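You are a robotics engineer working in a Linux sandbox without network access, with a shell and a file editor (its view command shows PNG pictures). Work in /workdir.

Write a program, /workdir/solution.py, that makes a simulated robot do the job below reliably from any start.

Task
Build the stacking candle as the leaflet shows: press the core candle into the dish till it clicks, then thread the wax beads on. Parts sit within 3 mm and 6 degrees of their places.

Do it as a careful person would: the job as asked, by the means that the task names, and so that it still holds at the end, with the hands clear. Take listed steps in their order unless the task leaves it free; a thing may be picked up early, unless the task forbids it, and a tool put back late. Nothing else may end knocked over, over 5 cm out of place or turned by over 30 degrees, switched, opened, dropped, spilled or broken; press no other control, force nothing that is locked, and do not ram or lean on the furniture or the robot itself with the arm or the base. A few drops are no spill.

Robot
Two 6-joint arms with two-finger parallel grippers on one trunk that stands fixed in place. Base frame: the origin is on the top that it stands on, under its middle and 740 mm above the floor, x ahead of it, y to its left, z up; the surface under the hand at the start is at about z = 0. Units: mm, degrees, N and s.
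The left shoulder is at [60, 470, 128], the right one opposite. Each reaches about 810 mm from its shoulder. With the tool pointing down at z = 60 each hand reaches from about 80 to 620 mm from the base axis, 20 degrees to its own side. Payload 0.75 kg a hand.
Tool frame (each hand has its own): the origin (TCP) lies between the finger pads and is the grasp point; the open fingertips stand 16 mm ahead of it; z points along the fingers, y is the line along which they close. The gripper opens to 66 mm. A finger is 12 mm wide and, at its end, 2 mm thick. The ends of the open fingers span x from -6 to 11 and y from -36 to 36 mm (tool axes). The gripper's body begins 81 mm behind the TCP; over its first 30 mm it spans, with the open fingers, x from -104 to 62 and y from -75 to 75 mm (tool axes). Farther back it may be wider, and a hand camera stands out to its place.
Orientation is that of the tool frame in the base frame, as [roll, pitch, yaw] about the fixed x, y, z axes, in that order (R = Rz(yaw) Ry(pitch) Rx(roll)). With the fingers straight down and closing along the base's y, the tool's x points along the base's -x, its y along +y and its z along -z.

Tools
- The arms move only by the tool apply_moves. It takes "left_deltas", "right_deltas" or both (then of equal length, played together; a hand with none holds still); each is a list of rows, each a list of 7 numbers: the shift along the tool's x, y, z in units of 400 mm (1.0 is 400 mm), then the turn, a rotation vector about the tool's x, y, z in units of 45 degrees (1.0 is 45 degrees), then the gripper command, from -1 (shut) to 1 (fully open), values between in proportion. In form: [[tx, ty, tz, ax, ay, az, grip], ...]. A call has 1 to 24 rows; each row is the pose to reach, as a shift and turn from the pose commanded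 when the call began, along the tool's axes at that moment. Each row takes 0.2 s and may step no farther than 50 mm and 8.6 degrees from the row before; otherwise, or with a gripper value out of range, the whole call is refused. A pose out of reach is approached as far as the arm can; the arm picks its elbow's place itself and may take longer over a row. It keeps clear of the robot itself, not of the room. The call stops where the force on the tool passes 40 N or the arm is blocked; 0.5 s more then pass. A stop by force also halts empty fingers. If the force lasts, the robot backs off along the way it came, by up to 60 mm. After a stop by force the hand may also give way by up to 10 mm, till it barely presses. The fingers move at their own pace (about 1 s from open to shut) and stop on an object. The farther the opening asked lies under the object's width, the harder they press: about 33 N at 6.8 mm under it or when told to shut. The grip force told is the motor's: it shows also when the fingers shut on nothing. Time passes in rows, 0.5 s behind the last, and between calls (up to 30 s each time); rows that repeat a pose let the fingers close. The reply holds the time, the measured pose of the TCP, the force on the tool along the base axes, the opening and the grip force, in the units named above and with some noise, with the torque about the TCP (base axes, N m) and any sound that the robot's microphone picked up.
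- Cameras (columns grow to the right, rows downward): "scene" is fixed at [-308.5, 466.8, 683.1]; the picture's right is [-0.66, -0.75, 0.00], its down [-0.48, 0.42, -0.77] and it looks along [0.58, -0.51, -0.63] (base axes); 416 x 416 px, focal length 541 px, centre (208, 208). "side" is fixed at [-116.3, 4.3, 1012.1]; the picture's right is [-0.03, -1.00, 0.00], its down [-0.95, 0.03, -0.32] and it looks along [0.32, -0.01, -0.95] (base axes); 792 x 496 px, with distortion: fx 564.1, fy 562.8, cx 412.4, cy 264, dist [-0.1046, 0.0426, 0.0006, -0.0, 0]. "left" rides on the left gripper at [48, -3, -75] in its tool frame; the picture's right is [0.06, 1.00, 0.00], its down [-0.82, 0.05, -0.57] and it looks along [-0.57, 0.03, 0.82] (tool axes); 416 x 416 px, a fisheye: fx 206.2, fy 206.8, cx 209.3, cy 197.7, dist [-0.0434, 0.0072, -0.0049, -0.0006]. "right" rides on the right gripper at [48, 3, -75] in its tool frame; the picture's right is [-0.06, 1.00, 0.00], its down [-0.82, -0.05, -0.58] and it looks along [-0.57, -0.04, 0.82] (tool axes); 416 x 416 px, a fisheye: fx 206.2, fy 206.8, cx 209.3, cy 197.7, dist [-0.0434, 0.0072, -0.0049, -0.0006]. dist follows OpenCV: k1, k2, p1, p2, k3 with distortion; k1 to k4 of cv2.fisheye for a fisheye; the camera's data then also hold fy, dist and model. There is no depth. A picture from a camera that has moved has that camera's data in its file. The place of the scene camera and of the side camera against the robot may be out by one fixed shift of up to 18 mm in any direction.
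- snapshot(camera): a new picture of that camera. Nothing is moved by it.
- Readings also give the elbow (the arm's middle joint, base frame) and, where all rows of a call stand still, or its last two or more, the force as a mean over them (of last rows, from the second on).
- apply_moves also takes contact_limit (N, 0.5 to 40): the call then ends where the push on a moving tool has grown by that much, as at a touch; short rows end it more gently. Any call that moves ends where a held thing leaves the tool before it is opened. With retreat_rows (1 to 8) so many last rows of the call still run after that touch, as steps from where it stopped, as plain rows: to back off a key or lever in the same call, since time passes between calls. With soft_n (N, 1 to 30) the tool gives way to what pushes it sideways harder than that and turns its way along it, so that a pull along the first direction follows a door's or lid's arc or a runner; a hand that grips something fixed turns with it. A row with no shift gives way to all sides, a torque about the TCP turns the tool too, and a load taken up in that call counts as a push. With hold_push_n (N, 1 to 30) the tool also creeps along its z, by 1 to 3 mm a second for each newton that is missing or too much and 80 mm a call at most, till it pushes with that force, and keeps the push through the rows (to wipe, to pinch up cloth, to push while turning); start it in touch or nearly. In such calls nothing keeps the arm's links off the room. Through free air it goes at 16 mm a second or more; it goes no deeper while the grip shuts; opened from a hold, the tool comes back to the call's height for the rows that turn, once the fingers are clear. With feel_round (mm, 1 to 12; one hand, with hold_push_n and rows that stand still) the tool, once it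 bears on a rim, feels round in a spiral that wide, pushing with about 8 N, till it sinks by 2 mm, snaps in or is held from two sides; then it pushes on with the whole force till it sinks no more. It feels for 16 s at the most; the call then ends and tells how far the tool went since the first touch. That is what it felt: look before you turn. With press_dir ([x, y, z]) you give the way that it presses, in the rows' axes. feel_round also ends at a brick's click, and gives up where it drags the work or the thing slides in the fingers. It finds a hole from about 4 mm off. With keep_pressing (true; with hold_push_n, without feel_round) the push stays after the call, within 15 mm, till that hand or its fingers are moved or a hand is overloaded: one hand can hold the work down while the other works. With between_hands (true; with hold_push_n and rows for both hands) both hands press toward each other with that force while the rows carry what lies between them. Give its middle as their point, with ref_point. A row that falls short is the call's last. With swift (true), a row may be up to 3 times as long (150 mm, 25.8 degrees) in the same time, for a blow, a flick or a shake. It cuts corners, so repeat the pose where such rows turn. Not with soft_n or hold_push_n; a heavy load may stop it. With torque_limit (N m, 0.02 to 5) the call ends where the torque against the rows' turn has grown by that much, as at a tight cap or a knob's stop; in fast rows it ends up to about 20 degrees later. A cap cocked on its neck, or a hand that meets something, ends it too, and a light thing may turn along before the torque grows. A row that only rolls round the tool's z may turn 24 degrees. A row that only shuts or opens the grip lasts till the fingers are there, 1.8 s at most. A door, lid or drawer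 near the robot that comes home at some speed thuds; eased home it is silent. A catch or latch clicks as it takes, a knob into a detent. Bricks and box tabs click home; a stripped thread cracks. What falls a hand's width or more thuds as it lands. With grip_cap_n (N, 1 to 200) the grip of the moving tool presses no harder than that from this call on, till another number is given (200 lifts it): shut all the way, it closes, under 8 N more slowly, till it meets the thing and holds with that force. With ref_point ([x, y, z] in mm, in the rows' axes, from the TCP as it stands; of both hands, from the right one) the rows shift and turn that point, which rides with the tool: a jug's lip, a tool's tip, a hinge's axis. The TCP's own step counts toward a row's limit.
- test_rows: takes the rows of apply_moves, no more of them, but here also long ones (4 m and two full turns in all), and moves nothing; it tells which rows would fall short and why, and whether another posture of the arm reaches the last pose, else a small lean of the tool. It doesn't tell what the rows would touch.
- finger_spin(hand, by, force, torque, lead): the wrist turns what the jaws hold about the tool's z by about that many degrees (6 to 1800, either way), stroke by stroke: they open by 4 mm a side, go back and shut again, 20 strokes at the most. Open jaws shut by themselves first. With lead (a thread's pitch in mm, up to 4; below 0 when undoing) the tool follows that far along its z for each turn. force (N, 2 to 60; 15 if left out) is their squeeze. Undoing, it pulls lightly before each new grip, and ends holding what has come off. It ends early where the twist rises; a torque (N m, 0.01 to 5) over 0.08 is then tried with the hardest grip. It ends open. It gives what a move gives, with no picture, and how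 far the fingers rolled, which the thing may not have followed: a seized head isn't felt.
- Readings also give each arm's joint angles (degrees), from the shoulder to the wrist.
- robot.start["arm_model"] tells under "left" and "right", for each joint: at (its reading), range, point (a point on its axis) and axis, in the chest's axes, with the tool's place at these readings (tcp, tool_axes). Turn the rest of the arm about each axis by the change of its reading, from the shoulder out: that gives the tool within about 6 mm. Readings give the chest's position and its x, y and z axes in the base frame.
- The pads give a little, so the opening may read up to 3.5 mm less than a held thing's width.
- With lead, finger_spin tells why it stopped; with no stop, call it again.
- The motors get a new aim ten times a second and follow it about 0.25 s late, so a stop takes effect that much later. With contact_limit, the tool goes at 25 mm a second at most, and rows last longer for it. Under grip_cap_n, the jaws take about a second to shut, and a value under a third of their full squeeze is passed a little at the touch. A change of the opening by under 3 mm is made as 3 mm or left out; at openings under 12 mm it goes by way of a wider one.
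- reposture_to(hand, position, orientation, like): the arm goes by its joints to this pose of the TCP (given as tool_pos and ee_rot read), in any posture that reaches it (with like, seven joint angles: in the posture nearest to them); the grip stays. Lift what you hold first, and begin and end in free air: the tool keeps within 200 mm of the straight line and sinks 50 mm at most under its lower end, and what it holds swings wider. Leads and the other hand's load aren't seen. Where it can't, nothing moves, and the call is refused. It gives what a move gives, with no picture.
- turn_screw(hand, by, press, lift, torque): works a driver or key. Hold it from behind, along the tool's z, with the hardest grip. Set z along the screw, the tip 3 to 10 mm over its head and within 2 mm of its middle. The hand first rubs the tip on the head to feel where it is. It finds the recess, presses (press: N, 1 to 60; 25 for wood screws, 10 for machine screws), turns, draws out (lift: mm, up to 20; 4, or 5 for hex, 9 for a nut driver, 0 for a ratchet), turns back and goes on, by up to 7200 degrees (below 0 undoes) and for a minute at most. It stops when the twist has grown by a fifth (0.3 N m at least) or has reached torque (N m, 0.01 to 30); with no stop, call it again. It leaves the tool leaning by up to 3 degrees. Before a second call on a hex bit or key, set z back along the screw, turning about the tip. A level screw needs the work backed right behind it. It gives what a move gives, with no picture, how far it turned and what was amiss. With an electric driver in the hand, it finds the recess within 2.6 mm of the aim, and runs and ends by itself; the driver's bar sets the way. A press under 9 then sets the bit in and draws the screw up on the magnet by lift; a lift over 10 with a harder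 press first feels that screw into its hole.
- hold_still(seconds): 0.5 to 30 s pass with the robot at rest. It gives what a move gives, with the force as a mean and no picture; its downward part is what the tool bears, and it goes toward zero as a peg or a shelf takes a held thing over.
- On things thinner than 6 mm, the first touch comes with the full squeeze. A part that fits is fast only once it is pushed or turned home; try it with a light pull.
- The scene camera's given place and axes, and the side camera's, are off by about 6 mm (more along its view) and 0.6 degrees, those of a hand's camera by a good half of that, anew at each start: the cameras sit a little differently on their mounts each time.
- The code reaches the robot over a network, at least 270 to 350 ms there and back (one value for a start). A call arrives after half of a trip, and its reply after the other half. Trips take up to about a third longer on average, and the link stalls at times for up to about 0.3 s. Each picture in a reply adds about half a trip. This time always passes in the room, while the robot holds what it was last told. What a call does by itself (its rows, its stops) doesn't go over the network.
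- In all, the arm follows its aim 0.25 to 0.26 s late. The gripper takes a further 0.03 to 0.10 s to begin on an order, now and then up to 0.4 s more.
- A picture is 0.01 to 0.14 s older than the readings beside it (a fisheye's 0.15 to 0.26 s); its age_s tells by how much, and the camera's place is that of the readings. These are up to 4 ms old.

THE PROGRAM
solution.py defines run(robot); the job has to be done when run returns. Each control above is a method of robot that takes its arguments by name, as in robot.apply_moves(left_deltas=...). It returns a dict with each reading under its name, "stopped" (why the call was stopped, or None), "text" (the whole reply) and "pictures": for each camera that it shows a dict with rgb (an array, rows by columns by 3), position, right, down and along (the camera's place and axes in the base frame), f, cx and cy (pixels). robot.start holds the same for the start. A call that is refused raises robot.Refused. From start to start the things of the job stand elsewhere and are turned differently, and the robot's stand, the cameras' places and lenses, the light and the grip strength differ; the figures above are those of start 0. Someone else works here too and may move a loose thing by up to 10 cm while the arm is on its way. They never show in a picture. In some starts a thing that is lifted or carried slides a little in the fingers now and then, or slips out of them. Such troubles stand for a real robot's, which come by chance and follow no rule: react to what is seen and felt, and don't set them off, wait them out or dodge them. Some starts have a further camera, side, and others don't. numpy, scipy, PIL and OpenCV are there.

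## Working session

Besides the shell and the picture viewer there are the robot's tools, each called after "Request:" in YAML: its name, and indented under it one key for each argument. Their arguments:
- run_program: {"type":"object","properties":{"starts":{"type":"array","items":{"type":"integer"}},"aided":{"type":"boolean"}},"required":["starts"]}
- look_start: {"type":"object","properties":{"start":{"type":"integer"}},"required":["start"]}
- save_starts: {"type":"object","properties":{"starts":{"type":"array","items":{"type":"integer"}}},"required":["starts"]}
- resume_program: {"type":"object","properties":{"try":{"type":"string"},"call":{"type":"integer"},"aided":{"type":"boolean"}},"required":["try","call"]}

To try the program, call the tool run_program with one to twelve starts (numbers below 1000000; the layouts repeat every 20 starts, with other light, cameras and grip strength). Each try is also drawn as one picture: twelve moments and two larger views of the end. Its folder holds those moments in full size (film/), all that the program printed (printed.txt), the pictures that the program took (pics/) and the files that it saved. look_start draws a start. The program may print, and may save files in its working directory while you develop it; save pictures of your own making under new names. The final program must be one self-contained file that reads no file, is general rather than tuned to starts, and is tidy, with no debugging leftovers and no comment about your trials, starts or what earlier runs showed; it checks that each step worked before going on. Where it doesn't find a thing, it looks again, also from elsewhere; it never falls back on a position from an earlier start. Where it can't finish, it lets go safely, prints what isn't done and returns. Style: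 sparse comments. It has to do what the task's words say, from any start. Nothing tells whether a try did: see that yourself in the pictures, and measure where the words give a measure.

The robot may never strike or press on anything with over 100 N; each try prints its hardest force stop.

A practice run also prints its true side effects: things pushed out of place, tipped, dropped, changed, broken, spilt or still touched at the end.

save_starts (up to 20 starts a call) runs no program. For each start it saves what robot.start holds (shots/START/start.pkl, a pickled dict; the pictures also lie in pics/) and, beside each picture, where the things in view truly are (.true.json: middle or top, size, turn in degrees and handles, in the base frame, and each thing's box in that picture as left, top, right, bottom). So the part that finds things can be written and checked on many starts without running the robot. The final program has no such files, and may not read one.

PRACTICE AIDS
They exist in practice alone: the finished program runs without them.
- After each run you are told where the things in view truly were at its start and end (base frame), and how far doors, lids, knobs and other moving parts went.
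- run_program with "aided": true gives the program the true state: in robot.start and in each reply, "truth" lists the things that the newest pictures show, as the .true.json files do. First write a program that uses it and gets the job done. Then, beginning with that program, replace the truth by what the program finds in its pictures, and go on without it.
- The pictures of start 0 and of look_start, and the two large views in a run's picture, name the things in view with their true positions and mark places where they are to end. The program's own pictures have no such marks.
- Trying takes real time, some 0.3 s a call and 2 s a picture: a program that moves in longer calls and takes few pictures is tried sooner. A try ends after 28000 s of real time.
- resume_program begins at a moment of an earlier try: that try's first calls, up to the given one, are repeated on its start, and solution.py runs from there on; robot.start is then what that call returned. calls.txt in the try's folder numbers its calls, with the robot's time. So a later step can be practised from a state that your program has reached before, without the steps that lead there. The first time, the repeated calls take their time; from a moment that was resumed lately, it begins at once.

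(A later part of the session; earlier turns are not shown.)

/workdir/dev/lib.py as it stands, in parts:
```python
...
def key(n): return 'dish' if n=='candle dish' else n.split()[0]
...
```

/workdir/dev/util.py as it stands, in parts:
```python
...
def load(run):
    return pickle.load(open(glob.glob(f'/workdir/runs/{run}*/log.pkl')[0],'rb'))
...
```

```bash
cd /workdir; cat src/b_view.py src/c_parts.py
```

```text
# ---------------------------------------------------------------- pictures

def chroma(rgb):
    """Red and blue against green, as logarithms; these hardly change with shade."""
    a = np.log(rgb + 8)
    return a[..., [0, 2]] - a[..., [1]]


def ramp(x, low, high):
    return np.clip((x - low) / (high - low), 0, 1)


class View:
    """A hand camera's picture with the camera's pose (p, R) and the hand's pose in that camera's frame."""

    def __init__(self, picture, tool_p, tool_R, mount, opening):
        self.raw = self.rgb = picture['rgb'].astype(np.float32)
        self.focal = np.array([picture['f'], picture['fy']])
        self.centre = np.array([picture['cx'], picture['cy']])
        self.lens = np.r_[picture['dist'][::-1], 1]
        self.p, self.R, self.mount = tool_p, tool_R, mount
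        height, width = self.raw.shape[:2]
        pixels = grid(range(height), range(width))[..., ::-1]
        self.clear = ((norm(pixels - [width / 2, height / 2]) < width / 2 - 5)
                      & (self.rays(pixels) @ self.R[:, 2] > 0.3)).astype(np.uint8)
        for finger in self.project(self.p + finger_cuts(opening) @ self.R.T):
            for cut in range(len(FINGER) - 1):
                self.hide(finger[cut:cut + 2].reshape(-1, 2))

    def hide(self, uv):
        cv2.fillConvexPoly(self.clear, cv2.convexHull(uv.round().astype(np.int32)), 0)

    def balance(self, gain):
        glare = ramp(self.raw.min(-1, keepdims=True), 225, 250)
        self.rgb = (self.raw * (gain + (1 - gain) * glare)).astype(np.float32)

    @property
    def eye(self):
        return self.p + self.R @ self.mount[0]

    def project(self, X):
        Y = (X - self.eye) @ (self.R @ self.mount[1])
        t = np.arctan2(norm(Y[..., :2]), Y[..., 2]).clip(0, 1.45)[..., None]
        return unit(Y[..., :2]) * t * np.polyval(self.lens, t * t) * self.focal + self.centre

    def rays(self, uv):
        x = (uv - self.centre) / self.focal
        t = d = norm(x)[..., None]
        for _ in range(4):
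            t = d / np.polyval(self.lens, t * t)
        return np.concatenate([unit(x) * np.sin(t), np.cos(t)], -1) @ (self.R @ self.mount[1]).T

    def sample(self, uv):
        """Colours at these pixels, and whether they are in clear view."""
        flat = uv.reshape(len(uv), -1, 2).astype(np.float32)
        return (cv2.remap(self.rgb, flat, None, cv2.INTER_LINEAR).reshape(uv.shape[:-1] + (3,)),
                cv2.remap(self.clear, flat, None, cv2.INTER_NEAREST).reshape(uv.shape[:-1]) > 0)

    def rim(self, X, along, outward):
        """Points of a sharp edge with their outward normals in the picture."""
        uv = self.project(X)
        normal = unit(self.project(X + along * 0.1) - uv)[:, ::-1] * [1, -1]
        return X, normal * np.sign(((self.project(X + outward * 0.1) - uv) * normal).sum(1))[:, None]

    def silhouette(self, corners):
        """Points of a small convex body's outline with their outward normals in the picture."""
        uv = self.project(corners)
        order = cv2.convexHull(uv.astype(np.float32), returnPoints=False).ravel()
        a, b = order, np.roll(order, -1)
        length = norm(uv[b] - uv[a])
        ends = np.cumsum(length)
        count = int(np.clip(ends[-1] / 3, 8, 60))
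        at = (np.arange(count) + 0.5) / count * ends[-1]
        k = np.searchsorted(ends, at)
        X = corners[b[k]] + (corners[a[k]] - corners[b[k]]) * ((ends[k] - at) / length[k])[:, None]
        return X, unit(uv[b[k]] - uv[a[k]])[:, ::-1] * [1, -1]


def find_edges(view, X, normal, likeness, reach):
    """Seeks along each normal where the likeness ends: pixel offset, clarity, and whether X is in view."""
    s = np.arange(-reach - 3, reach + 3.1, 0.5)
    rgb, clear = view.sample(view.project(X)[:, None] + normal[:, None] * s[:, None])
    like = ndimage.uniform_filter1d(likeness(rgb), 3, axis=1)
    clear = ndimage.minimum_filter1d(clear, 9, axis=1)[:, 6:-6]
    fall = (like[:, 3:-9] - like[:, 9:-3]) * clear
    best = np.argmax(fall * (1 - 0.3 * np.abs(s[6:-6]) / reach), 1)
    rows = np.arange(len(X))
    near = rgb[rows[:, None], best[:, None] + np.arange(1, 12)]
    inner, outer = near[:, :2].mean(1, keepdims=True), near[:, -2:].mean(1, keepdims=True)
    share = ((near - outer) * (inner - outer)).sum(-1) / (norm(inner - outer) ** 2 + 1)
    offset = s[best + 6] + (share.clip(0, 1).sum(1) - 5.5) / 2
    return offset, ramp(fall[rows, best], 0.15, 0.5), clear[:, clear.shape[1] // 2]


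def fit(views, thing, spread, reaches, mover=None):
    """Shifts and turns the thing, or the one view given as mover, till the outlines lie on the edges seen.

    Spread holds the doubt of the pose beforehand. Returns the share of the visible outline that is matched,
    the number of points matched and the information gained.
    """
    mover, sign = (thing, 1) if mover is None else (mover, -1)
    p0, R0 = mover.p, mover.R
    prior = np.linalg.inv(spread) if np.ndim(spread) == 2 else np.diag(np.array(spread, float) ** -2)
    for reach in reaches:
        rows = []
        for view in views:
            for X, normal, likeness in thing.outlines(view):
                steps = view.project(X[:, None] + 0.01 * np.eye(3)) - view.project(X)[:, None]
                slope = sign * 100 * (steps * normal[:, None]).sum(-1)
                rows.append((np.c_[slope, np.radians(np.cross(X - mover.p, slope))],
                             *find_edges(view, X, normal, likeness, reach)))
        J, offset, clarity, visible = (np.concatenate(r) for r in zip(*rows))
        moved, step = np.r_[mover.p - p0, rotvec(mover.R @ R0.T)], np.zeros(6)
        for scale in np.geomspace(reach * 0.7, max(reach / 8, 0.9), 7):
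            weight = clarity / (1 + ((offset - J @ step) / scale) ** 2) ** 2 / max(scale, 1.2) ** 2
            gained = J.T @ (J * weight[:, None])
            step = np.linalg.solve(gained + prior, J.T @ (weight * offset) - prior @ moved)
        mover.p, mover.R = mover.p + step[:3], rot(step[3:]) @ mover.R
    matched = (clarity * visible / (1 + (offset - J @ step) ** 4)).sum()
    return matched / max(visible.sum(), 10), matched, gained


class Fingertips:
    """The black tips of the open fingers, which show how the camera sits on the hand."""

    def __init__(self, view):
        self.p, self.R = view.p, view.R

    def outlines(self, view):
        t = np.linspace(0.15, 0.9, 8)[:, None]
        for side in (1, -1):
            top, low = np.array([9, 33, 16]), np.array([-1.4, 33, 16])
            for a, b, outward in ((top, low, [0, -1, 0]), (top + [0, 0.5, 0], top + [3.2, 9, -18], [1, 0, 0]),
                                  (low, low + [-6, 1.6, -18], [0, -1, 0])):
                X, along, outward = ((v * np.array([1, side, 1])) @ self.R.T for v in (a + (b - a) * t, b - a, outward))
                yield *view.rim(self.p + X, along, outward), lambda rgb: ramp(np.log(rgb.max(-1) + 8), 5.1, 4.0)


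class Board:
    """The work board: it fixes the frame that everything is measured in."""
    HALF, TOP, TINT = np.array([140.0, 275.0]), 11.0, np.array([-0.03, -0.15])

    def __init__(self, x, y, yaw):
        self.p, self.R = np.array([x, y, self.TOP]), spin(2, yaw)

    def border(self):
        X, outward = [], []
        for k, sign in ((0, 1), (0, -1), (1, 1), (1, -1)):
            t = np.arange(6 - self.HALF[1 - k], self.HALF[1 - k] - 5, 7)
            X.append(np.eye(3)[k] * sign * self.HALF[k] + np.eye(3)[1 - k] * t[:, None])
            outward.append(np.tile(np.eye(3)[k] * sign, (len(t), 1)))
        return self.p + np.vstack(X) @ self.R.T, np.vstack(outward) @ self.R.T

    def likeness(self, rgb):
        return ramp(norm((chroma(rgb) - self.TINT) * [1, 0.6]), 0.19, 0.05) * ramp(rgb.max(-1), 25, 45)

    def outlines(self, view):
        X, outward = self.border()
        yield *view.rim(X, np.cross(UP, outward), outward), self.likeness

    def beyond(self, X):
        """How far points lie outside the board's outline, seen from above."""
        return outside(*np.moveaxis(np.abs((X - self.p) @ self.R)[..., :2] - self.HALF, -1, 0))

    def distance(self, X):
        return np.minimum(X[..., 2], outside(self.beyond(X), X[..., 2] - self.TOP))

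    def gain(self, view):
        """The white balance that gives the board its true tint in this view."""
        X = self.p + grid(range(-120, 121, 12), range(-252, 253, 12), [0]).reshape(-1, 3) @ self.R.T
        rgb, clear = view.sample(view.project(X))
        rgb = rgb[clear & (rgb.max(1) > 50) & (rgb.max(1) < 240)]
        if len(rgb) < 100:
            return None
        red, blue = np.exp(1.06 * (self.TINT - np.median(chroma(rgb), 0)))
        return np.array([red, 1, blue])

    @classmethod
    def seek(cls, view):
        """The board as it appears in one view: green inside its outline and wood outside."""
        cell, low = 4, np.array([-100, -560])
        rgb, clear = view.sample(view.project(grid(range(low[0], 720, cell), range(low[1], 560, cell), [cls.TOP])[:, :, 0]))
        clear = (clear & (rgb.max(-1) > 40)).astype(np.float32)
        warmth = chroma(rgb) @ [1, -0.3]
        warmth = np.clip(warmth - np.median(warmth[clear > 0]), -0.3, 0.3) * clear
        known = ndimage.gaussian_filter(clear, 2.5)
        warmth = np.where(known > 0.5, ndimage.gaussian_filter(warmth, 2.5) / (known + 1e-6), np.nan)
        places, best = grid(range(160, 440, 8), range(-150, 150, 8)).reshape(-1, 1, 2), (0, None)
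        for yaw in range(-24, 25, 2):
            X, outward = cls(0, 0, yaw).border()
            inner, outer = (warmth[tuple(((places + (X + d * outward)[::2, :2] - low) / cell).astype(int).T)] for d in (-20, 20))
            score = np.nansum(np.minimum(outer - inner, 0.2) - 0.04, 0)
            if score.max() > best[0]:
                best = score.max(), cls(*places[score.argmax(), 0], yaw)
        return best[1] if best[0] > 2 else None


# ---------------------------------------------------------------- the parts

def tint(hue, width, weak, strong):
    """Likeness to a colour, given by its direction in chroma and the strength from which it counts."""
    def likeness(rgb):
        c = chroma(rgb)
        off = np.abs((heading(c) - hue + 180) % 360 - 180)
        return ramp(off, width * 1.5, width * 0.7) * ramp(norm(c), weak, strong) * ramp(rgb.max(-1), 30, 50)
    return likeness


def pale(centre, width):
    """Likeness to a light wax."""
    return lambda rgb: ramp(np.log(rgb.min(-1) + 1), 4.4, 5.5) * ramp(norm(chroma(rgb) - centre), width * 2.5, width)


def darker(rgb):
    shade = np.log(rgb.mean(-1) + 8)
    return 0.5 - 2 * (shade - shade.mean(-1, keepdims=True))


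BRASS, SLATE, WOOD = tint(-77, 14, 0.5, 1.0), tint(145, 55, 0.02, 0.12), tint(-64, 14, 0.12, 0.24)


class Part:
    """A solid about its z axis: a profile of (z, radius), round or with flat sides."""
    BORE = 7.3

    def __init__(self, name, likeness, profile, sides=0, grip=0.0):
        self.name, self.likeness, self.sides, self.grip = name, likeness, sides, grip
        self.profile = np.array(profile, float)
        self.ring = circle(24)
        if sides:
            self.ring /= np.cos(np.radians((np.arange(24) * 15 + 180 / sides) % (360 / sides) - 180 / sides))[:, None]
        self.corners = self.solid(self.profile)
        self.half, self.width = self.profile[-1, 0], 2 * self.profile[:, 1].max()
        self.radius = norm(self.corners[:, :2]).max()
        self.reversible = np.allclose(self.profile[:, 1], self.profile[::-1, 1])
        self.p, self.R, self.loose = None, np.eye(3), True

    def solid(self, profile):
        return np.vstack([self.ring * r + z * UP for z, r in profile])

    def placed(self, X):
        return self.p + X @ self.R.T

    def mouth(self, view, z, radius):
        return view.rim(self.placed(circle(18) * radius + z * UP), np.cross(UP, circle(18)) @ self.R.T, circle(18) @ self.R.T)

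    def outlines(self, view):
        yield *view.silhouette(self.placed(self.corners)), self.likeness
        eye = (view.eye - self.p) @ self.R
        if abs(eye[2]) - self.half > 0.15 * norm(eye):
            yield *self.mouth(view, np.sign(eye[2]) * self.half, self.BORE), darker

    def distance(self, X):
        Y = (X - self.p) @ self.R
        return outside(norm(Y[..., :2]) - self.radius, np.abs(Y[..., 2]) - self.half)

    def balls(self):
        """Spheres (x, y, z, radius) that fill the part, in its own frame."""
        r = min(self.half, self.radius)
        return np.c_[circle(8) * (self.radius - r), np.full(8, r + 2)]

    def skin(self):
        ends = [(z, r * share) for z, r in self.profile[[0, -1]] for share in (0.25, 0.5, 0.75)]
        sides = [a + (b - a) * t for a, b in zip(self.profile, self.profile[1:]) for t in (0.33, 0.67)]
        return np.vstack([self.corners, self.solid(ends + sides)])


class Core(Part):
    """The core candle; `sunk` is the length of its foot that is hidden."""

    def __init__(self):
        super().__init__('core candle', pale([0.04, -0.15], 0.1), [(-102.5, 6), (85, 6), (94, 1.5), (102.5, 1)], grip=35.0)
        self.sunk = 0.0

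    def outlines(self, view):
        cuts = np.linspace(self.sunk - self.half, 70, 5)
        for k, (a, b) in enumerate(zip(cuts, [*cuts[1:], np.inf])):
            profile = [(a, 6), (b, 6)] if k < 4 else [(a, 6), *self.profile[1:3]]
            X, normal = view.silhouette(self.placed(self.solid(profile)))
            z = (X - self.p) @ self.R[:, 2]
            real = ((z > a + 0.5) | (k == 0)) & (z < b - 0.5)
            if real.any():
                yield X[real], normal[real], self.likeness

    def balls(self):
        return np.c_[np.linspace(-96, 96, 14)[:, None] * UP, np.full(14, 7)]


class Dish(Part):
    """The dish with its brass socket; its origin is the middle of the socket's mouth."""
    DEPTH = 18.0

    def __init__(self):
        super().__init__('dish', SLATE, [(-30, 50), (-16, 66), (-14, 66)])

    def outlines(self, view):
        yield *view.silhouette(self.placed(self.corners)), self.likeness
        yield *view.silhouette(self.placed(self.solid([(-16, 15), (0, 15)]))), BRASS

    def distance(self, X):
        across, z = norm((X - self.p)[..., :2]), (X - self.p)[..., 2]
        return np.minimum(outside(across - 66, z + 14), outside(across - 15, z))


def make_beads():
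    """The beads in the leaflet's order, from the bottom up."""
    def disc(r, half, edge):
        return [(-half, r - edge), (edge - half, r), (half - edge, r), (half, r - edge)]
    ball = [(z, np.sqrt(23.5 ** 2 - z * z)) for z in np.linspace(-17.5, 17.5, 9)]
    return [Part('pink fluted bead', tint(18, 22, 0.15, 0.5), disc(27.5, 12, 2)),
            Part('yellow hexagon bead', tint(-82, 14, 0.5, 1.0), disc(23, 10, 2), sides=6),
            Part('green ball bead', tint(-128, 16, 0.22, 0.55), ball),
            Part('white disc bead', pale([0.01, -0.04], 0.1), disc(27, 8, 2)),
            Part('purple square bead', tint(60, 20, 0.15, 0.5), disc(18, 13, 1.5), sides=4),
            Part('orange disc bead', tint(-46, 15, 0.6, 0.95), disc(21, 8, 2)),
            Part('blue cone bead', tint(138, 22, 0.27, 0.55), [(-14, 18), (-12, 19), (-6, 19), (14, 10.5)], grip=-7.0)]
```

```bash
cd /workdir; cat src/d_arm.py dev/lib.py dev/util.py
```

```text
# ---------------------------------------------------------------- arms

def pose_in(reply, name):
    return (np.array(reply[name + '_tool_pos'], float),
            Rotation.from_euler('xyz', reply[name + '_ee_rot'], degrees=True).as_matrix())


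class Arm:
    """An arm's state, and how its true pose differs from its readings, learnt from views of the board."""
    # Doubt in the joint zeros, shoulder place, base lean, link lengths, tool offset and camera turn.
    DOUBT = np.array([4, 1, 1, 4, 2.5, 2.5, 40, 40, 2, 0.3, 0.3, 2, 2, 1.5, 1.5, 1.5, 0.4, 0.4, 0.4])
    SCATTER = np.array([1.5, 1.5, 1.5, 0.25, 0.25, 0.25])

    def __init__(self, name, start):
        self.name, self.side = name, 1 if name == 'left' else -1
        self.shoulder = np.array([60.0, 470.0 * self.side, 128.0])
        self.read(start)
        self.command = pose_in(start, name)
        self.grip = OPEN
        self.lag = np.array([[-0.1, 0.1], [-1.5, 0], [-0.7, 0.05], [0, 0.25], [-0.35, 0.05], [-0.2, 0.1]])
        self.error, self.doubt = np.zeros(19), np.diag(self.DOUBT ** 2)
        self.shift, self.twist = np.zeros(3), np.eye(3)
        self.sightings, self.gains, self.load = [], [], None
        picture, (p, R) = start['pictures'][name], self.command
        axes = Rotation.from_matrix(np.array([picture[k] for k in ('right', 'down', 'along')]).T).as_matrix()
        self.mount = R.T @ (picture['position'] - p), R.T @ axes

    def read(self, reply):
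        self.q = self.joints(*pose_in(reply, self.name))
        self.opening = reply[self.name + '_gripper_width']
        self.force = np.array(reply[self.name + '_ft_force'])

    def joints(self, p, R):
        return inverse(p - self.shoulder, R)

    def nominal(self, q):
        p, R, _ = forward(q)
        return p + self.shoulder, R

    def model(self, q, error):
        p, R, elbow = forward(q + error[:6], UPPER + error[11], FORE + error[12])
        lean, base = rot([*error[9:11], 0]), self.shoulder + error[6:9]
        return (p + R @ error[13:16]) @ lean.T + base, lean @ R, elbow @ lean.T + base

    def pose(self, q=None):
        p, R, _ = self.model(self.q if q is None else q, self.error)
        return p + self.shift, self.twist @ R

    def solve(self, p, R):
        """The joint readings at which the tool truly has this pose."""
        e = self.error
        lean = rot([*e[9:11], 0])
        R = lean.T @ self.twist.T @ R
        p = (p - self.shift - self.shoulder - e[6:9]) @ lean - R @ e[13:16]
        return inverse(p, R, UPPER + e[11], FORE + e[12]) - e[:6]

    def view(self, picture, opening):
        view = View(picture, *self.model(self.q, self.error)[:2], (self.mount[0], rot(self.error[16:]) @ self.mount[1]), opening)
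        if self.gains:
            view.balance(np.median(self.gains[-9:], 0))
        return view

    def find_fingers(self, picture):
        """Corrects the camera's place on the hand by where the open fingers show."""
        view = self.view(picture, OPEN)
        view.clear[:] = 1
        tips = Fingertips(view)
        share = fit([view], tips, [4, 4, 5, 0.01, 0.01, 0.01], (20, 14, 10, 6, 3, 3))[0]
        return share, self.mount[0] - view.R.T @ (tips.p - view.p)

    def misfit(self, error, q, p, R, turn):
        """How the poses seen (with the camera's turn then assumed) differ from those of the model."""
        at, axes, _ = self.model(q, error)
        seen = R @ turn @ rot(error[16:]).T
        eye = (R - seen) @ self.mount[0]
        return np.concatenate([p + eye - at, rotvec(seen @ inv(axes))], -1)

    def locate(self, view, board):
        """Fixes the view's pose by the board's edges and learns from it. Tells whether that worked."""
        guess, turn = (view.p, view.R), rot(self.error[16:])
        slope = np.array([self.misfit(self.error + step, self.q, *guess, turn) for step in 0.01 * np.eye(19)]) * 100
        spread = slope.T @ self.doubt @ slope + np.diag(self.SCATTER ** 2)
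        reach = np.clip(14 * np.sqrt(np.trace(spread[3:, 3:])), 8, 36)
        share, matched, gained = fit([view], board, spread, np.geomspace(reach, 3, 7 if reach > 12 else 4), mover=view)
        if share < 0.45 or matched < 20:
            view.p, view.R = guess
            return False
        moved = np.r_[view.p - guess[0], rotvec(view.R @ guess[1].T)]
        faint = gained + 1e-3 * np.diag(self.SCATTER ** -2)
        free = np.linalg.solve(faint, (gained + np.linalg.inv(spread)) @ moved)
        whiten = np.linalg.cholesky(np.linalg.inv(np.linalg.inv(faint) + np.diag(self.SCATTER ** 2) / 2)).T
        self.sightings.append((self.q, view.p, view.R, turn, whiten, free - moved))
        self.learn()
        return True

    def learn(self):
        q, p, R, turn, whiten, rest = map(np.array, zip(*self.sightings))
        near = 0.3 + 0.7 * np.exp(-(norm((q - self.q) * [1, 1, 1, 0.5, 0.5, 0.5]) / 40) ** 2)

        def residual(error):
            r = (whiten @ (self.misfit(error, q, p, R, turn) + rest)[..., None])[..., 0]
            return np.r_[(r * (near / (1 + (r * r).sum(1) / 40) ** 0.25)[:, None]).ravel(), error / self.DOUBT]

        best = least_squares(residual, self.error, x_scale=self.DOUBT, max_nfev=8)
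        self.error, self.doubt = best.x, np.linalg.inv(best.jac.T @ best.jac)

    def anchor(self, view):
        """Makes the poses near here agree with this view."""
        p, R, _ = self.model(self.q, self.error)
        self.shift, self.twist = view.p - p, view.R @ R.T
import glob,pickle,sys,time,__main__
for f in sorted(glob.glob('/workdir/src/[a-y]_*.py')): exec(compile(open(f).read(),f,'exec'))
from util import montage,load
np.set_printoptions(precision=2,suppress=True,linewidth=200)
def rpose(r,h): return np.array(r[h+'_tool_pos'],float), Rotation.from_euler('xyz',r[h+'_ee_rot'],degrees=True).as_matrix()
def mount_of(r,h,pic):
    p,R=rpose(r,h); return R.T@(pic['position']-p), R.T@Rotation.from_matrix(np.array([pic['right'],pic['down'],pic['along']]).T).as_matrix()
def draw(view,things,scale=2,im=None,col=(255,0,255)):
    im=cv2.resize(view.rgb.clip(0,255).astype('u1'),None,fx=scale,fy=scale,interpolation=cv2.INTER_CUBIC) if im is None else im
    for t in things:
        for X,n,l in t.outlines(view):
            for u in view.project(X): cv2.circle(im,tuple(((u+.5)*scale-.5).round().astype(int).tolist()),1,col,-1)
    return im
def key(n): return 'dish' if n=='candle dish' else n.split()[0]
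def localised(run):
    """views of a logged run, in the true frame"""
    L=pickle.load(open(run+'/log.pkl','rb')); st=L[0][2]; arms={h:Arm(h,st) for h in('left','right')}; out=[]; truth={}; board=None
    for h,a in arms.items(): a.mount=(a.find_fingers(st['pictures'][h])[1],a.mount[1])
    for i,(n,k,r) in enumerate(L):
        if 'clock' in r: last=r
        for t in r.get('truth',[]): truth[key(t['name'])]=t
        if n!='snapshot' or k['camera'] not in arms: continue
        if board is None: T=truth['dish']; board=Board(*T['centre'][:2],T['yaw']+90)
        h=k['camera']; pic=r['pictures'][h]; a=arms[h]; a.read(last); v=a.view(pic,a.opening)
        if not a.sightings:
            b=Board.seek(v)
            if b is None: continue
            a.gains.append(b.gain(v)); v=a.view(pic,a.opening); M=board.R@b.R.T; v.p,v.R=board.p+M@(v.p-b.p),M@v.R
            fit([v],board,[12,12,8,4,4,4],(30,20,14,10),mover=v)
        v.ok=a.locate(v,board); g=board.gain(v) if v.ok else None
        if g is not None: a.gains.append(g)
        v.truth=dict(truth); v.i=i; v.h=h; v.opening=a.opening; v.board=board; v.run=run; v.raw=None; v.rgb=v.rgb.clip(0,255).round().astype('u1'); out.append(v)
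    return out
def cached(run):
    import os
    f='/tmp/loc_'+os.path.basename(run)+'.pkl'
    if not os.path.exists(f): pickle.dump([v.__dict__ for v in localised(run)],open(f,'wb'))
    out=[]
    for d in pickle.load(open(f,'rb')):
        v=View.__new__(View); v.__dict__=d; v.rgb=v.rgb.astype('f4'); out.append(v)
    return out
__main__.Board=Board
import pickle, numpy as np, cv2, glob, sys
def load(run):
    return pickle.load(open(glob.glob(f'/workdir/runs/{run}*/log.pkl')[0],'rb'))
def montage(ims,cols=4,out='/tmp/m.png',scale=1,labels=None):
    H=max(i.shape[0] for i in ims); W=max(i.shape[1] for i in ims)
    t=[]
    for k,i in enumerate(ims):
        a=np.zeros((H,W,3),np.uint8); a[:i.shape[0],:i.shape[1]]=i if i.ndim==3 else i[...,None]
        if scale!=1: a=cv2.resize(a,None,fx=scale,fy=scale,interpolation=cv2.INTER_CUBIC if scale>1 else cv2.INTER_AREA)
        if labels: cv2.putText(a,str(labels[k]),(3,14),0,0.5,(255,255,0),1)
        t.append(a)
    while len(t)%cols: t.append(t[0]*0)
    M=np.vstack([np.hstack(t[r:r+cols]) for r in range(0,len(t),cols)])
    cv2.imwrite(out,M[:,:,::-1])
def show(L,idx,cols=4,scale=1,out='/tmp/m.png',crop=None):
    ims=[];lab=[]
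    for i in idx:
        for c,p in L[i][2]['pictures'].items():
            im=p['rgb']
            if crop: im=im[crop[1]:crop[3],crop[0]:crop[2]]
            ims.append(im);lab.append(f'{i} {c}')
    montage(ims,cols,out,scale,lab)
```

```bash
cd /workdir; cat dev/ex.py; cat solution.py | head -80; ls shots/0 shots/0/pics; cat shots/0/pics/*side.true.json | head -c 3500
```

```text
import numpy as np, pickle, sys
from trk0 import *
np.set_printoptions(precision=1,suppress=True,linewidth=200)
LOG=[]
LAG=np.array([[-.1,.1],[-1.5,-.05],[-.7,.05],[0,.25],[-.35,.05],[-.2,.1]])
class X:
    def __init__(s,robot):
        s.robot=robot; s.r=robot.start; LOG.append(('start',None,robot.start))
        s.cmd={h:(pose(s.r,h)[0],ori(0,0)) for h in SH}; s.g={'left':1,'right':1}; s.T={}; s.C={h:(np.zeros(3),np.eye(3)) for h in SH}
        s.truth(s.r); s.lag={h:LAG.copy() for h in SH}
    def truth(s,r):
        for t in r.get('truth',[]): s.T[t['name'].split()[0] if t['name']!='candle dish' else 'dish']=t
    def call(s,name,**k):
        r=getattr(s.robot,name)(**k); LOG.append((name,k,r)); s.truth(r)
        if 'clock' in r: s.r=r
        if r.get('stopped'): print('STOP',r['text'][:400])
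        return r
    def snap(s,*cams):
        for c in cams: r=s.call('snapshot',camera=c)
        return r
    def q(s,h): return ik(h,*pose(s.r,h))
    def path(s,h,poses,g=None,hold=2,**kw):
        p0,R0=s.cmd[h]
        if g is not None: s.g[h]=g
        rows=[[*(R0.T@(p-p0)/400),*(rotvec(R0.T@R)/45),s.g[h]] for p,R in poses]; rows+=rows[-1:]*hold
        r=s.call('apply_moves',**{h+'_deltas':[[float(v) for v in x] for x in rows]},**kw)
        s.cmd[h]=poses[-1]
        if r.get('stopped'):
            for k in SH: s.cmd[k]=pose(r,k)
        if 'out of reach' in r['text']: print('OUT OF REACH',len(LOG)-1)
        return r
    def go(s,h,p,R,step=40,**kw):
        p0,R0=s.cmd[h]; p=np.array(p,float); w=rotvec(R@R0.T); n=int(max(np.linalg.norm(p-p0)/step,np.linalg.norm(w)/8))+1
        return s.path(h,[(p0+(p-p0)*i/n,rot(w*i/n)@R0) for i in range(1,n+1)],**kw)
    def grip(s,h,g,**kw): return s.path(h,[s.cmd[h]],g=g,**kw)
    def sync(s,h):
        p,R=s.cmd[h]; s.call('reposture_to',hand=h,position=[float(v) for v in p],orientation=[float(v) for v in Rot.from_matrix(R).as_euler('xyz',degrees=True)],like=s.r[h+'_joint angles'])
    def servo(s,h,p,R,n=5,step=30,tol=np.array([.12,.15,.15,.4,.25,.5]),true=True,quiet=False,**kw):
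        if true:
            t,C=s.C[h]; p,R=C.T@(np.array(p,float)-t),C.T@R
        qt=ik(h,np.array(p,float),R); prev=np.zeros(6)
        for it in range(n):
            q=s.q(h); qc=ik(h,*s.cmd[h]); e=qt-q; m=np.abs(e)>tol
            if not m.any(): break
            lag=np.where(e>0,s.lag[h][:,1],s.lag[h][:,0]); cur=qc-q
            lag=np.where(e>0,np.maximum(lag,cur),np.minimum(lag,cur)) if it else lag
            q1=np.where(m,qt+lag,qc); p1,R1=fk(h,q1); p0,R0=s.cmd[h]; w=rotvec(R1@R0.T)
            k=int(max(np.linalg.norm(p1-p0)/step,np.linalg.norm(w)/5.3)*1.6)+2; t=np.arange(1,k+1)/k; t=t*t*(3-2*t)
            r=s.path(h,[(p0+(p1-p0)*u,rot(w*u)@R0) for u in t],hold=1 if k<24 else 0,**kw)
            if r.get('stopped'): break
            dq=s.q(h)-q; l=q1-s.q(h)
            for j in range(6):
                if abs(dq[j])>.25: s.lag[h][j,int(dq[j]>0)]+=.4*(l[j]-s.lag[h][j,int(dq[j]>0)])
        p1,R1=pose(s.r,h)
        if not quiet: print(len(LOG)-1,h,'servo it',it,'err',p1-p,rotvec(R1@R.T),'F',s.r[h+'_ft_force'])
    def here(s,h):
        t,C=s.C[h]; p,R=pose(s.r,h); return C@p+t,C@R
    def loc(s,h):
        pic=s.snap(h)['pictures'][h]; v=View(pic); p0,R0=v.p.copy(),v.R.copy(); t,C=s.C[h]; v.p=C@v.p+t; v.R=C@v.R
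        o=localize(v,s.b)
        if o is None or o[1]<40: print('loc fail'); return
        C=v.R@R0.T; s.C[h]=(v.p-C@p0,C); print(len(LOG)-1,'loc',o[1],o[2],'tcp true',s.here(h)[0],'read',pose(s.r,h)[0],rotvec(C))
    def pt(s,*names):
        for n in names: t=s.T[n]; print('   ',n,t['centre'],'yaw',t['yaw'],'tilt',t['tilt'],t['foot_top_z'])
def az(h,p): d=np.array(p[:2])-SH[h][:2]; return np.degrees(np.arctan2(d[1],d[0]))
def runner(main):
    def run(robot):
        try: main(X(robot))
        finally: pickle.dump(LOG,open('log.pkl','wb'))
    return run
import sys; sys.path.insert(0,'/workdir/dev')
from ex import *
def extra(r): return [l for l in r['text'].split('\n') if not l.startswith(('left_','right_','chest','clock','left joints','right joints'))]
def main(x):
    x.g['right']=-1; x.snap('side')
    D=np.array(x.T['dish']['centre']); x.b=[D[0],D[1],x.T['dish']['yaw']+90]; h='right'
    for k in SH: x.cmd[k]=pose(x.r,k); x.sync(k)
    x.loc(h); x.loc(h); g,R=x.here(h); R=ori(87,35); x.pt('yellow')
    for k in range(9):
        g[2]-=12; x.servo(h,g,R,n=1); x.snap(h,'left'); x.pt('yellow','core')
    for k in range(3):
        g[2]+=30; x.servo(h,g,R,n=1,quiet=1)
    for k in range(5):
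        g[1]+=4; x.servo(h,g,R,n=1); x.snap('left'); x.pt('yellow','core','dish')
    x.grip(h,.95,hold=4); print(extra(x.r)); x.snap(h,'left'); x.pt('yellow','core','dish')
    x.go(h,g-R[:,2]*90,R)
run=runner(main)
shots/0:
pics
start.pkl

shots/0/pics:
000_left.json
000_left.png
000_left.true.json
000_right.json
000_right.png
000_right.true.json
000_scene.json
000_scene.png
000_scene.true.json
000_side.json
000_side.png
000_side.true.json
{"time_s": 0.0, "things": [{"name": "candle dish", "centre": [296.0, 50.0, 26.0], "size": [132.0, 132.0, 30.0], "yaw": -97.0, "tilt": 0, "foot_top_z": [11.0, 41.0], "box": [342, 191, 412, 255]}, {"name": "pink fluted bead", "centre": [371.0, -245.0, 20.0], "size": [56.0, 56.0, 24.0], "yaw": -133.0, "tilt": 20, "foot_top_z": [-5.0, 45.0], "box": [514, 170, 544, 201]}, {"name": "yellow hexagon bead", "centre": [252.0, -121.0, 21.0], "size": [53.0, 46.0, 20.0], "yaw": -3.0, "tilt": 0, "foot_top_z": [11.0, 31.0], "box": [457, 230, 482, 259]}, {"name": "green ball bead", "centre": [170.0, 33.0, 29.0], "size": [47.0, 47.0, 35.0], "yaw": 17.0, "tilt": 0, "foot_top_z": [11.0, 46.0], "box": [374, 273, 401, 299]}, {"name": "white disc bead", "centre": [162.0, 257.0, 14.0], "size": [54.0, 54.0, 16.0], "yaw": -56.0, "tilt": 16, "foot_top_z": [-3.0, 32.0], "box": [251, 281, 282, 311]}, {"name": "purple square bead", "centre": [207.0, -237.0, 13.0], "size": [36.0, 36.0, 26.0], "yaw": -10.0, "tilt": 0, "foot_top_z": [0.0, 26.0], "box": [520, 254, 544, 278]}, {"name": "orange disc bead", "centre": [280.0, 248.0, 19.0], "size": [42.0, 42.0, 16.0], "yaw": -170.0, "tilt": 0, "foot_top_z": [11.0, 27.0], "box": [262, 223, 286, 247]}, {"name": "blue cone bead", "centre": [409.0, -60.0, 25.0], "size": [38.0, 38.0, 28.0], "yaw": -139.0, "tilt": 0, "foot_top_z":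 [11.0, 39.0], "box": [424, 161, 443, 181]}, {"name": "core candle", "centre": [381.0, 171.0, 113.0], "size": [12.0, 12.0, 205.0], "yaw": -97.0, "tilt": 0, "foot_top_z": [11.0, 216.0], "box": [294, 132, 318, 186]}, {"name": "grooved post", "centre": [408.0, -395.0, 81.0], "size": [16.0, 16.0, 139.0], "yaw": -90.0, "tilt": 0, "foot_top_z": [11.0, 150.0], "box": [597, 131, 627, 171]}, {"name": "grooved post", "centre": [348.0, -395.0, 81.0], "size": [16.0, 16.0, 139.0], "yaw": -90.0, "tilt": 0, "foot_top_z": [11.0, 150.0], "box": [602, 161, 632, 198]}, {"name": "grooved post", "centre": [288.0, -395.0, 81.0], "size": [16.0, 16.0, 139.0], "yaw": -90.0, "tilt": 0, "foot_top_z": [11.0, 150.0], "box": [605, 192, 637, 227]}, {"name": "lantern roof", "centre": [368.0, -520.0, 40.0], "size": [130.0, 130.0, 58.0], "yaw": -90.0, "tilt": 0, "foot_top_z": [11.0, 69.0], "box": [627, 154, 703, 217]}, {"name": "grooved post", "centre": [228.0, -395.0, 81.0], "size": [16.0, 16.0, 139.0], "yaw": -90.0, "tilt": 0, "foot_top_z": [11.0, 150.0], "box": [610, 225, 643, 256]}, {"name": "beeswax candle", "centre": [233.0, -480.0, 43.0], "size": [38.0, 38.0, 64.0], "yaw": -90.0, "tilt": 0, "foot_top_z": [11.0, 75.0], "box": [646, 231, 677, 260]}, {"name": "candle cup", "centre": [233.0, -570.0, 24.0], "size": [46.0, 46.0, 26.0], "yaw": -90.0, "tilt": 0, "foot_top_z": [11.0, 37.0], "box": [691, 234, 718, 259]}]}
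```

View /workdir/start0/pics/000_side.png

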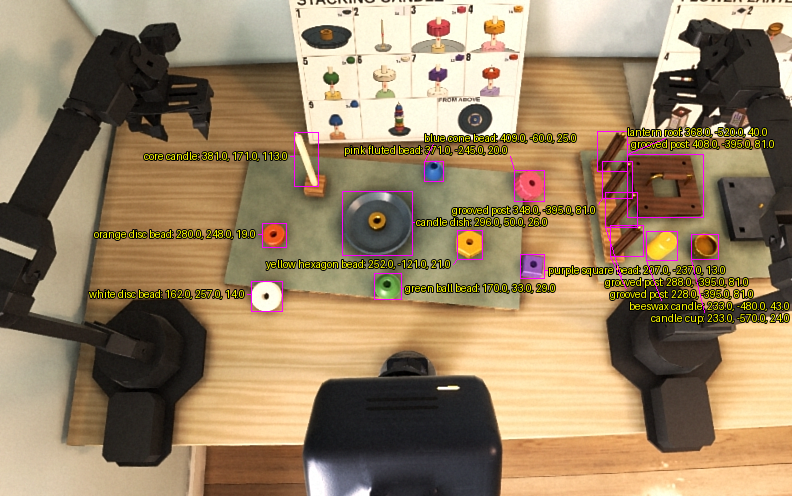

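View /workdir/start0/pics/000_scene.png

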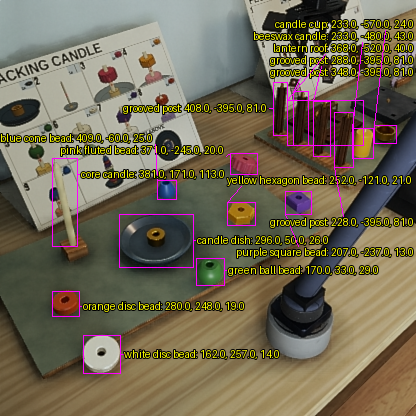

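```bash
cd /workdir/dev; cat > t18.py <<'E'
from lib import *
L=load('012')
for i,(n,k,r) in enumerate(L):
    if 'clock' not in r or i<14: continue
    T={key(t['name']):t for t in r.get('truth',[])}
    h='left'
    print(i,n,{a:b for a,b in (k or {}).items() if 'deltas' not in a and a not in('position','orientation','like')},np.array(r[h+'_tool_pos']),np.array(r[h+'_ee_rot']),np.array(r[h+'_ft_force']),r[h+'_gripper_width'],r[h+'_grip_force'],r.get('heard'),r.get('stopped'), np.array(k[h+'_deltas'][-1][:3])*400 if k and h+'_deltas' in k else '')
E
python t18.py | cut -c1-200 | tail -42; cat ../runs/012_start0/printed.txt | tail -50 | cut -c1-170
```

```text
14 apply_moves {} [378.6 175.3 152.5] [-179.1   38.4  111.7] [-0.8 -0.8 -5.2] 10.4 32.9 None None [ -7.15   1.16 -13.81]
15 apply_moves {} [381.2 175.1 170.5] [-179.6   38.3  111.6] [ 0.4 -0.2 -4.4] 10.4 33.3 None None [-11.25  -0.58 -13.11]
16 apply_moves {} [378.7 175.4 212.3] [-179.8   38.1  111.6] [ 0.2 -0.6 -5.1] 10.4 32.4 None None [-25.72  -0.2  -32.02]
17 apply_moves {} [291.   55.2 187.9] [-178.9   38.6   94.3] [-4.3  6.5 -2.2] 10.4 33.4 None None [ -43.81 -125.8    77.93]
18 apply_moves {} [291.9  52.4 193.2] [-179.2   39.    93.7] [-4.7  4.4 -3.3] 10.4 33.0 None None [-4.27  0.43 -2.53]
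19 apply_moves {} [290.7  53.  191.3] [-179.    38.7   93.7] [ 0.2 -0.6  1. ] 10.4 33.2 None None [10.76 -3.45  4.95]
22 apply_moves {} [292.8  52.9 178. ] [-178.7   38.1   94.7] [ 0.4 -2.   4. ] 10.4 32.5 None None [6.26 5.2  9.39]
23 apply_moves {} [296.8  53.1 180.8] [-179.5   38.1   94.3] [-4.2  6.5 -3.3] 10.4 33.0 None None [-6.15  5.1  -4.16]
24 apply_moves {} [297.9  54.2 180. ] [-179.5   38.    94.3] [ 0.8 -1.3  2.7] 10.4 32.8 None None [ 7.16 -2.41  3.22]
25 apply_moves {} [297.3  55.4 177.7] [-179.5   37.7   94.3] [ 4.2 -5.3 -0.3] 10.4 33.2 None None [ -7.68  -3.15 -11.27]
26 apply_moves {} [294.5  54.1 177.4] [-179.5   37.7   94.1] [ 3.5 -4.5 -0.4] 10.4 33.2 None None [-0.74 -1.99  0.58]
29 apply_moves {} [295.   53.5 173.2] [-179.5   38.    93.8] [ 1.2 -1.1  2.5] 10.4 33.0 None None [12.41  2.8  16.17]
32 apply_moves {} [295.6  53.8 165.5] [-179.5   38.    94. ] [ 1.7 -1.   3.2] 10.4 33.3 None None [4.51 0.14 5.44]
35 apply_moves {} [295.3  53.3 158.6] [-179.5   38.    93.9] [ 0.6 -1.7  3.9] 10.4 32.9 None None [ 4.37 -0.03  5.19]
38 apply_moves {} [295.3  53.3 153.5] [-179.5   38.3   94.1] [ 1.9 -0.1  6.5] 10.4 32.9 None None [ 4.55 -0.12  5.1 ]
41 apply_moves {} [295.9  51.3 153.3] [-179.6   39.4   94.4] [ 2.8 -3.1 12.3] 10.4 33.4 None None [ 5.1  -0.14  5.62]
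44 apply_moves {} [295.3  51.3 152. ] [179.1  40.   93.6] [ 0.4 -1.7 20.2] 10.4 33.0 snap None [7.69 0.32 5.88]
47 apply_moves {} [295.1  51.3 151.6] [178.9  40.7  93. ] [ 0.6 -1.6 21.9] 10.4 33.6 None None [ 5.45 -1.1   5.46]
50 apply_moves {} [294.7  51.9 146.5] [178.1  40.3  92.2] [-0.4 -3.1 22.2] 10.6 32.9 None None [7.86 0.23 5.84]
5 right servo it 0 err [-2.3 -3.7 -5.6] [-0.6  0.5 -0.1] F [-1.7, -5.6, 0.2]
6 loc 107 109 tcp true [241.5 -82.3 131.8] read [243.7 -83.7 124.4] [ 2.5  2.1 -4.2]
8 loc 122 129 tcp true [357.4 236.7 277.2] read [355.4 234.7 271.9] [-2.  -1.1 -0. ]
10 loc 81 94 tcp true [367.6 199.4 187.8] read [365.1 202.1 181.5] [-1.2 -0.9  0.8]
20 loc 75 81 tcp true [292.   50.2 196.2] read [290.7  53.  191.3] [-1.8 -0.4  0.6]
26 left servo it 4 err [-1.1  0.8 -2.6] [0.5 0.1 0. ] F [3.5, -4.5, -0.4]
    core [295.0, 51.0, 151.0] yaw -115.0 tilt 1 [48.0, 253.0]
29 left servo it 0 err [-0.6 -0.   0.2] [ 0.2  0.1 -0.3] F [1.2, -1.1, 2.5]
[]
    core [296.0, 51.0, 146.0] yaw -115.0 tilt 1 [43.0, 248.0]
    dish [296.0, 50.0, 26.0] yaw -97.0 tilt 0 [11.0, 41.0]
32 left servo it 0 err [ 0.1  0.1 -0.5] [ 0.2  0.1 -0.1] F [1.7, -1.0, 3.2]
[]
    core [297.0, 51.0, 138.0] yaw -114.0 tilt 1 [36.0, 241.0]
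    dish [296.0, 50.0, 26.0] yaw -97.0 tilt 0 [11.0, 41.0]
35 left servo it 0 err [-0.2 -0.7 -0.4] [ 0.2  0.1 -0.2] F [0.6, -1.7, 3.9]
[]
    core [297.0, 51.0, 131.0] yaw -114.0 tilt 0 [29.0, 234.0]
    dish [296.0, 50.0, 26.0] yaw -97.0 tilt 0 [11.0, 41.0]
38 left servo it 0 err [-0.1 -0.9  1.4] [-0.1  0.1  0. ] F [1.9, -0.1, 6.5]
[]
    core [297.0, 51.0, 127.0] yaw -114.0 tilt 0 [24.0, 229.0]
    dish [296.0, 50.0, 26.0] yaw -97.0 tilt 0 [11.0, 41.0]
41 left servo it 0 err [ 0.5 -3.1  8.2] [-1.2 -0.1  0.4] F [2.8, -3.1, 12.3]
[]
    core [298.0, 49.0, 126.0] yaw -113.0 tilt 1 [24.0, 229.0]
    dish [296.0, 50.0, 26.0] yaw -97.0 tilt 0 [11.0, 41.0]
44 left servo it 0 err [-0.  -3.3 13.9] [-1.8 -1.1  0.4] F [0.4, -1.7, 20.2]
['heard: snap']
    core [297.0, 49.0, 125.0] yaw -112.0 tilt 1 [23.0, 228.0]
    dish [296.0, 50.0, 26.0] yaw -97.0 tilt 0 [11.0, 41.0]
47 left servo it 0 err [-0.2 -3.5 20.5] [-2.5 -1.3 -0.1] F [0.6, -1.6, 21.9]
[]
    core [297.0, 49.0, 125.0] yaw -112.0 tilt 1 [23.0, 228.0]
    dish [296.0, 50.0, 26.0] yaw -97.0 tilt 0 [11.0, 41.0]
50 left servo it 0 err [-0.5 -3.2 22.4] [-2.  -1.9 -0.4] F [-0.4, -3.1, 22.2]
[]
    core [297.0, 50.0, 125.0] yaw -111.0 tilt 0 [23.0, 228.0]
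    dish [296.0, 50.0, 26.0] yaw -97.0 tilt 0 [11.0, 41.0]
```

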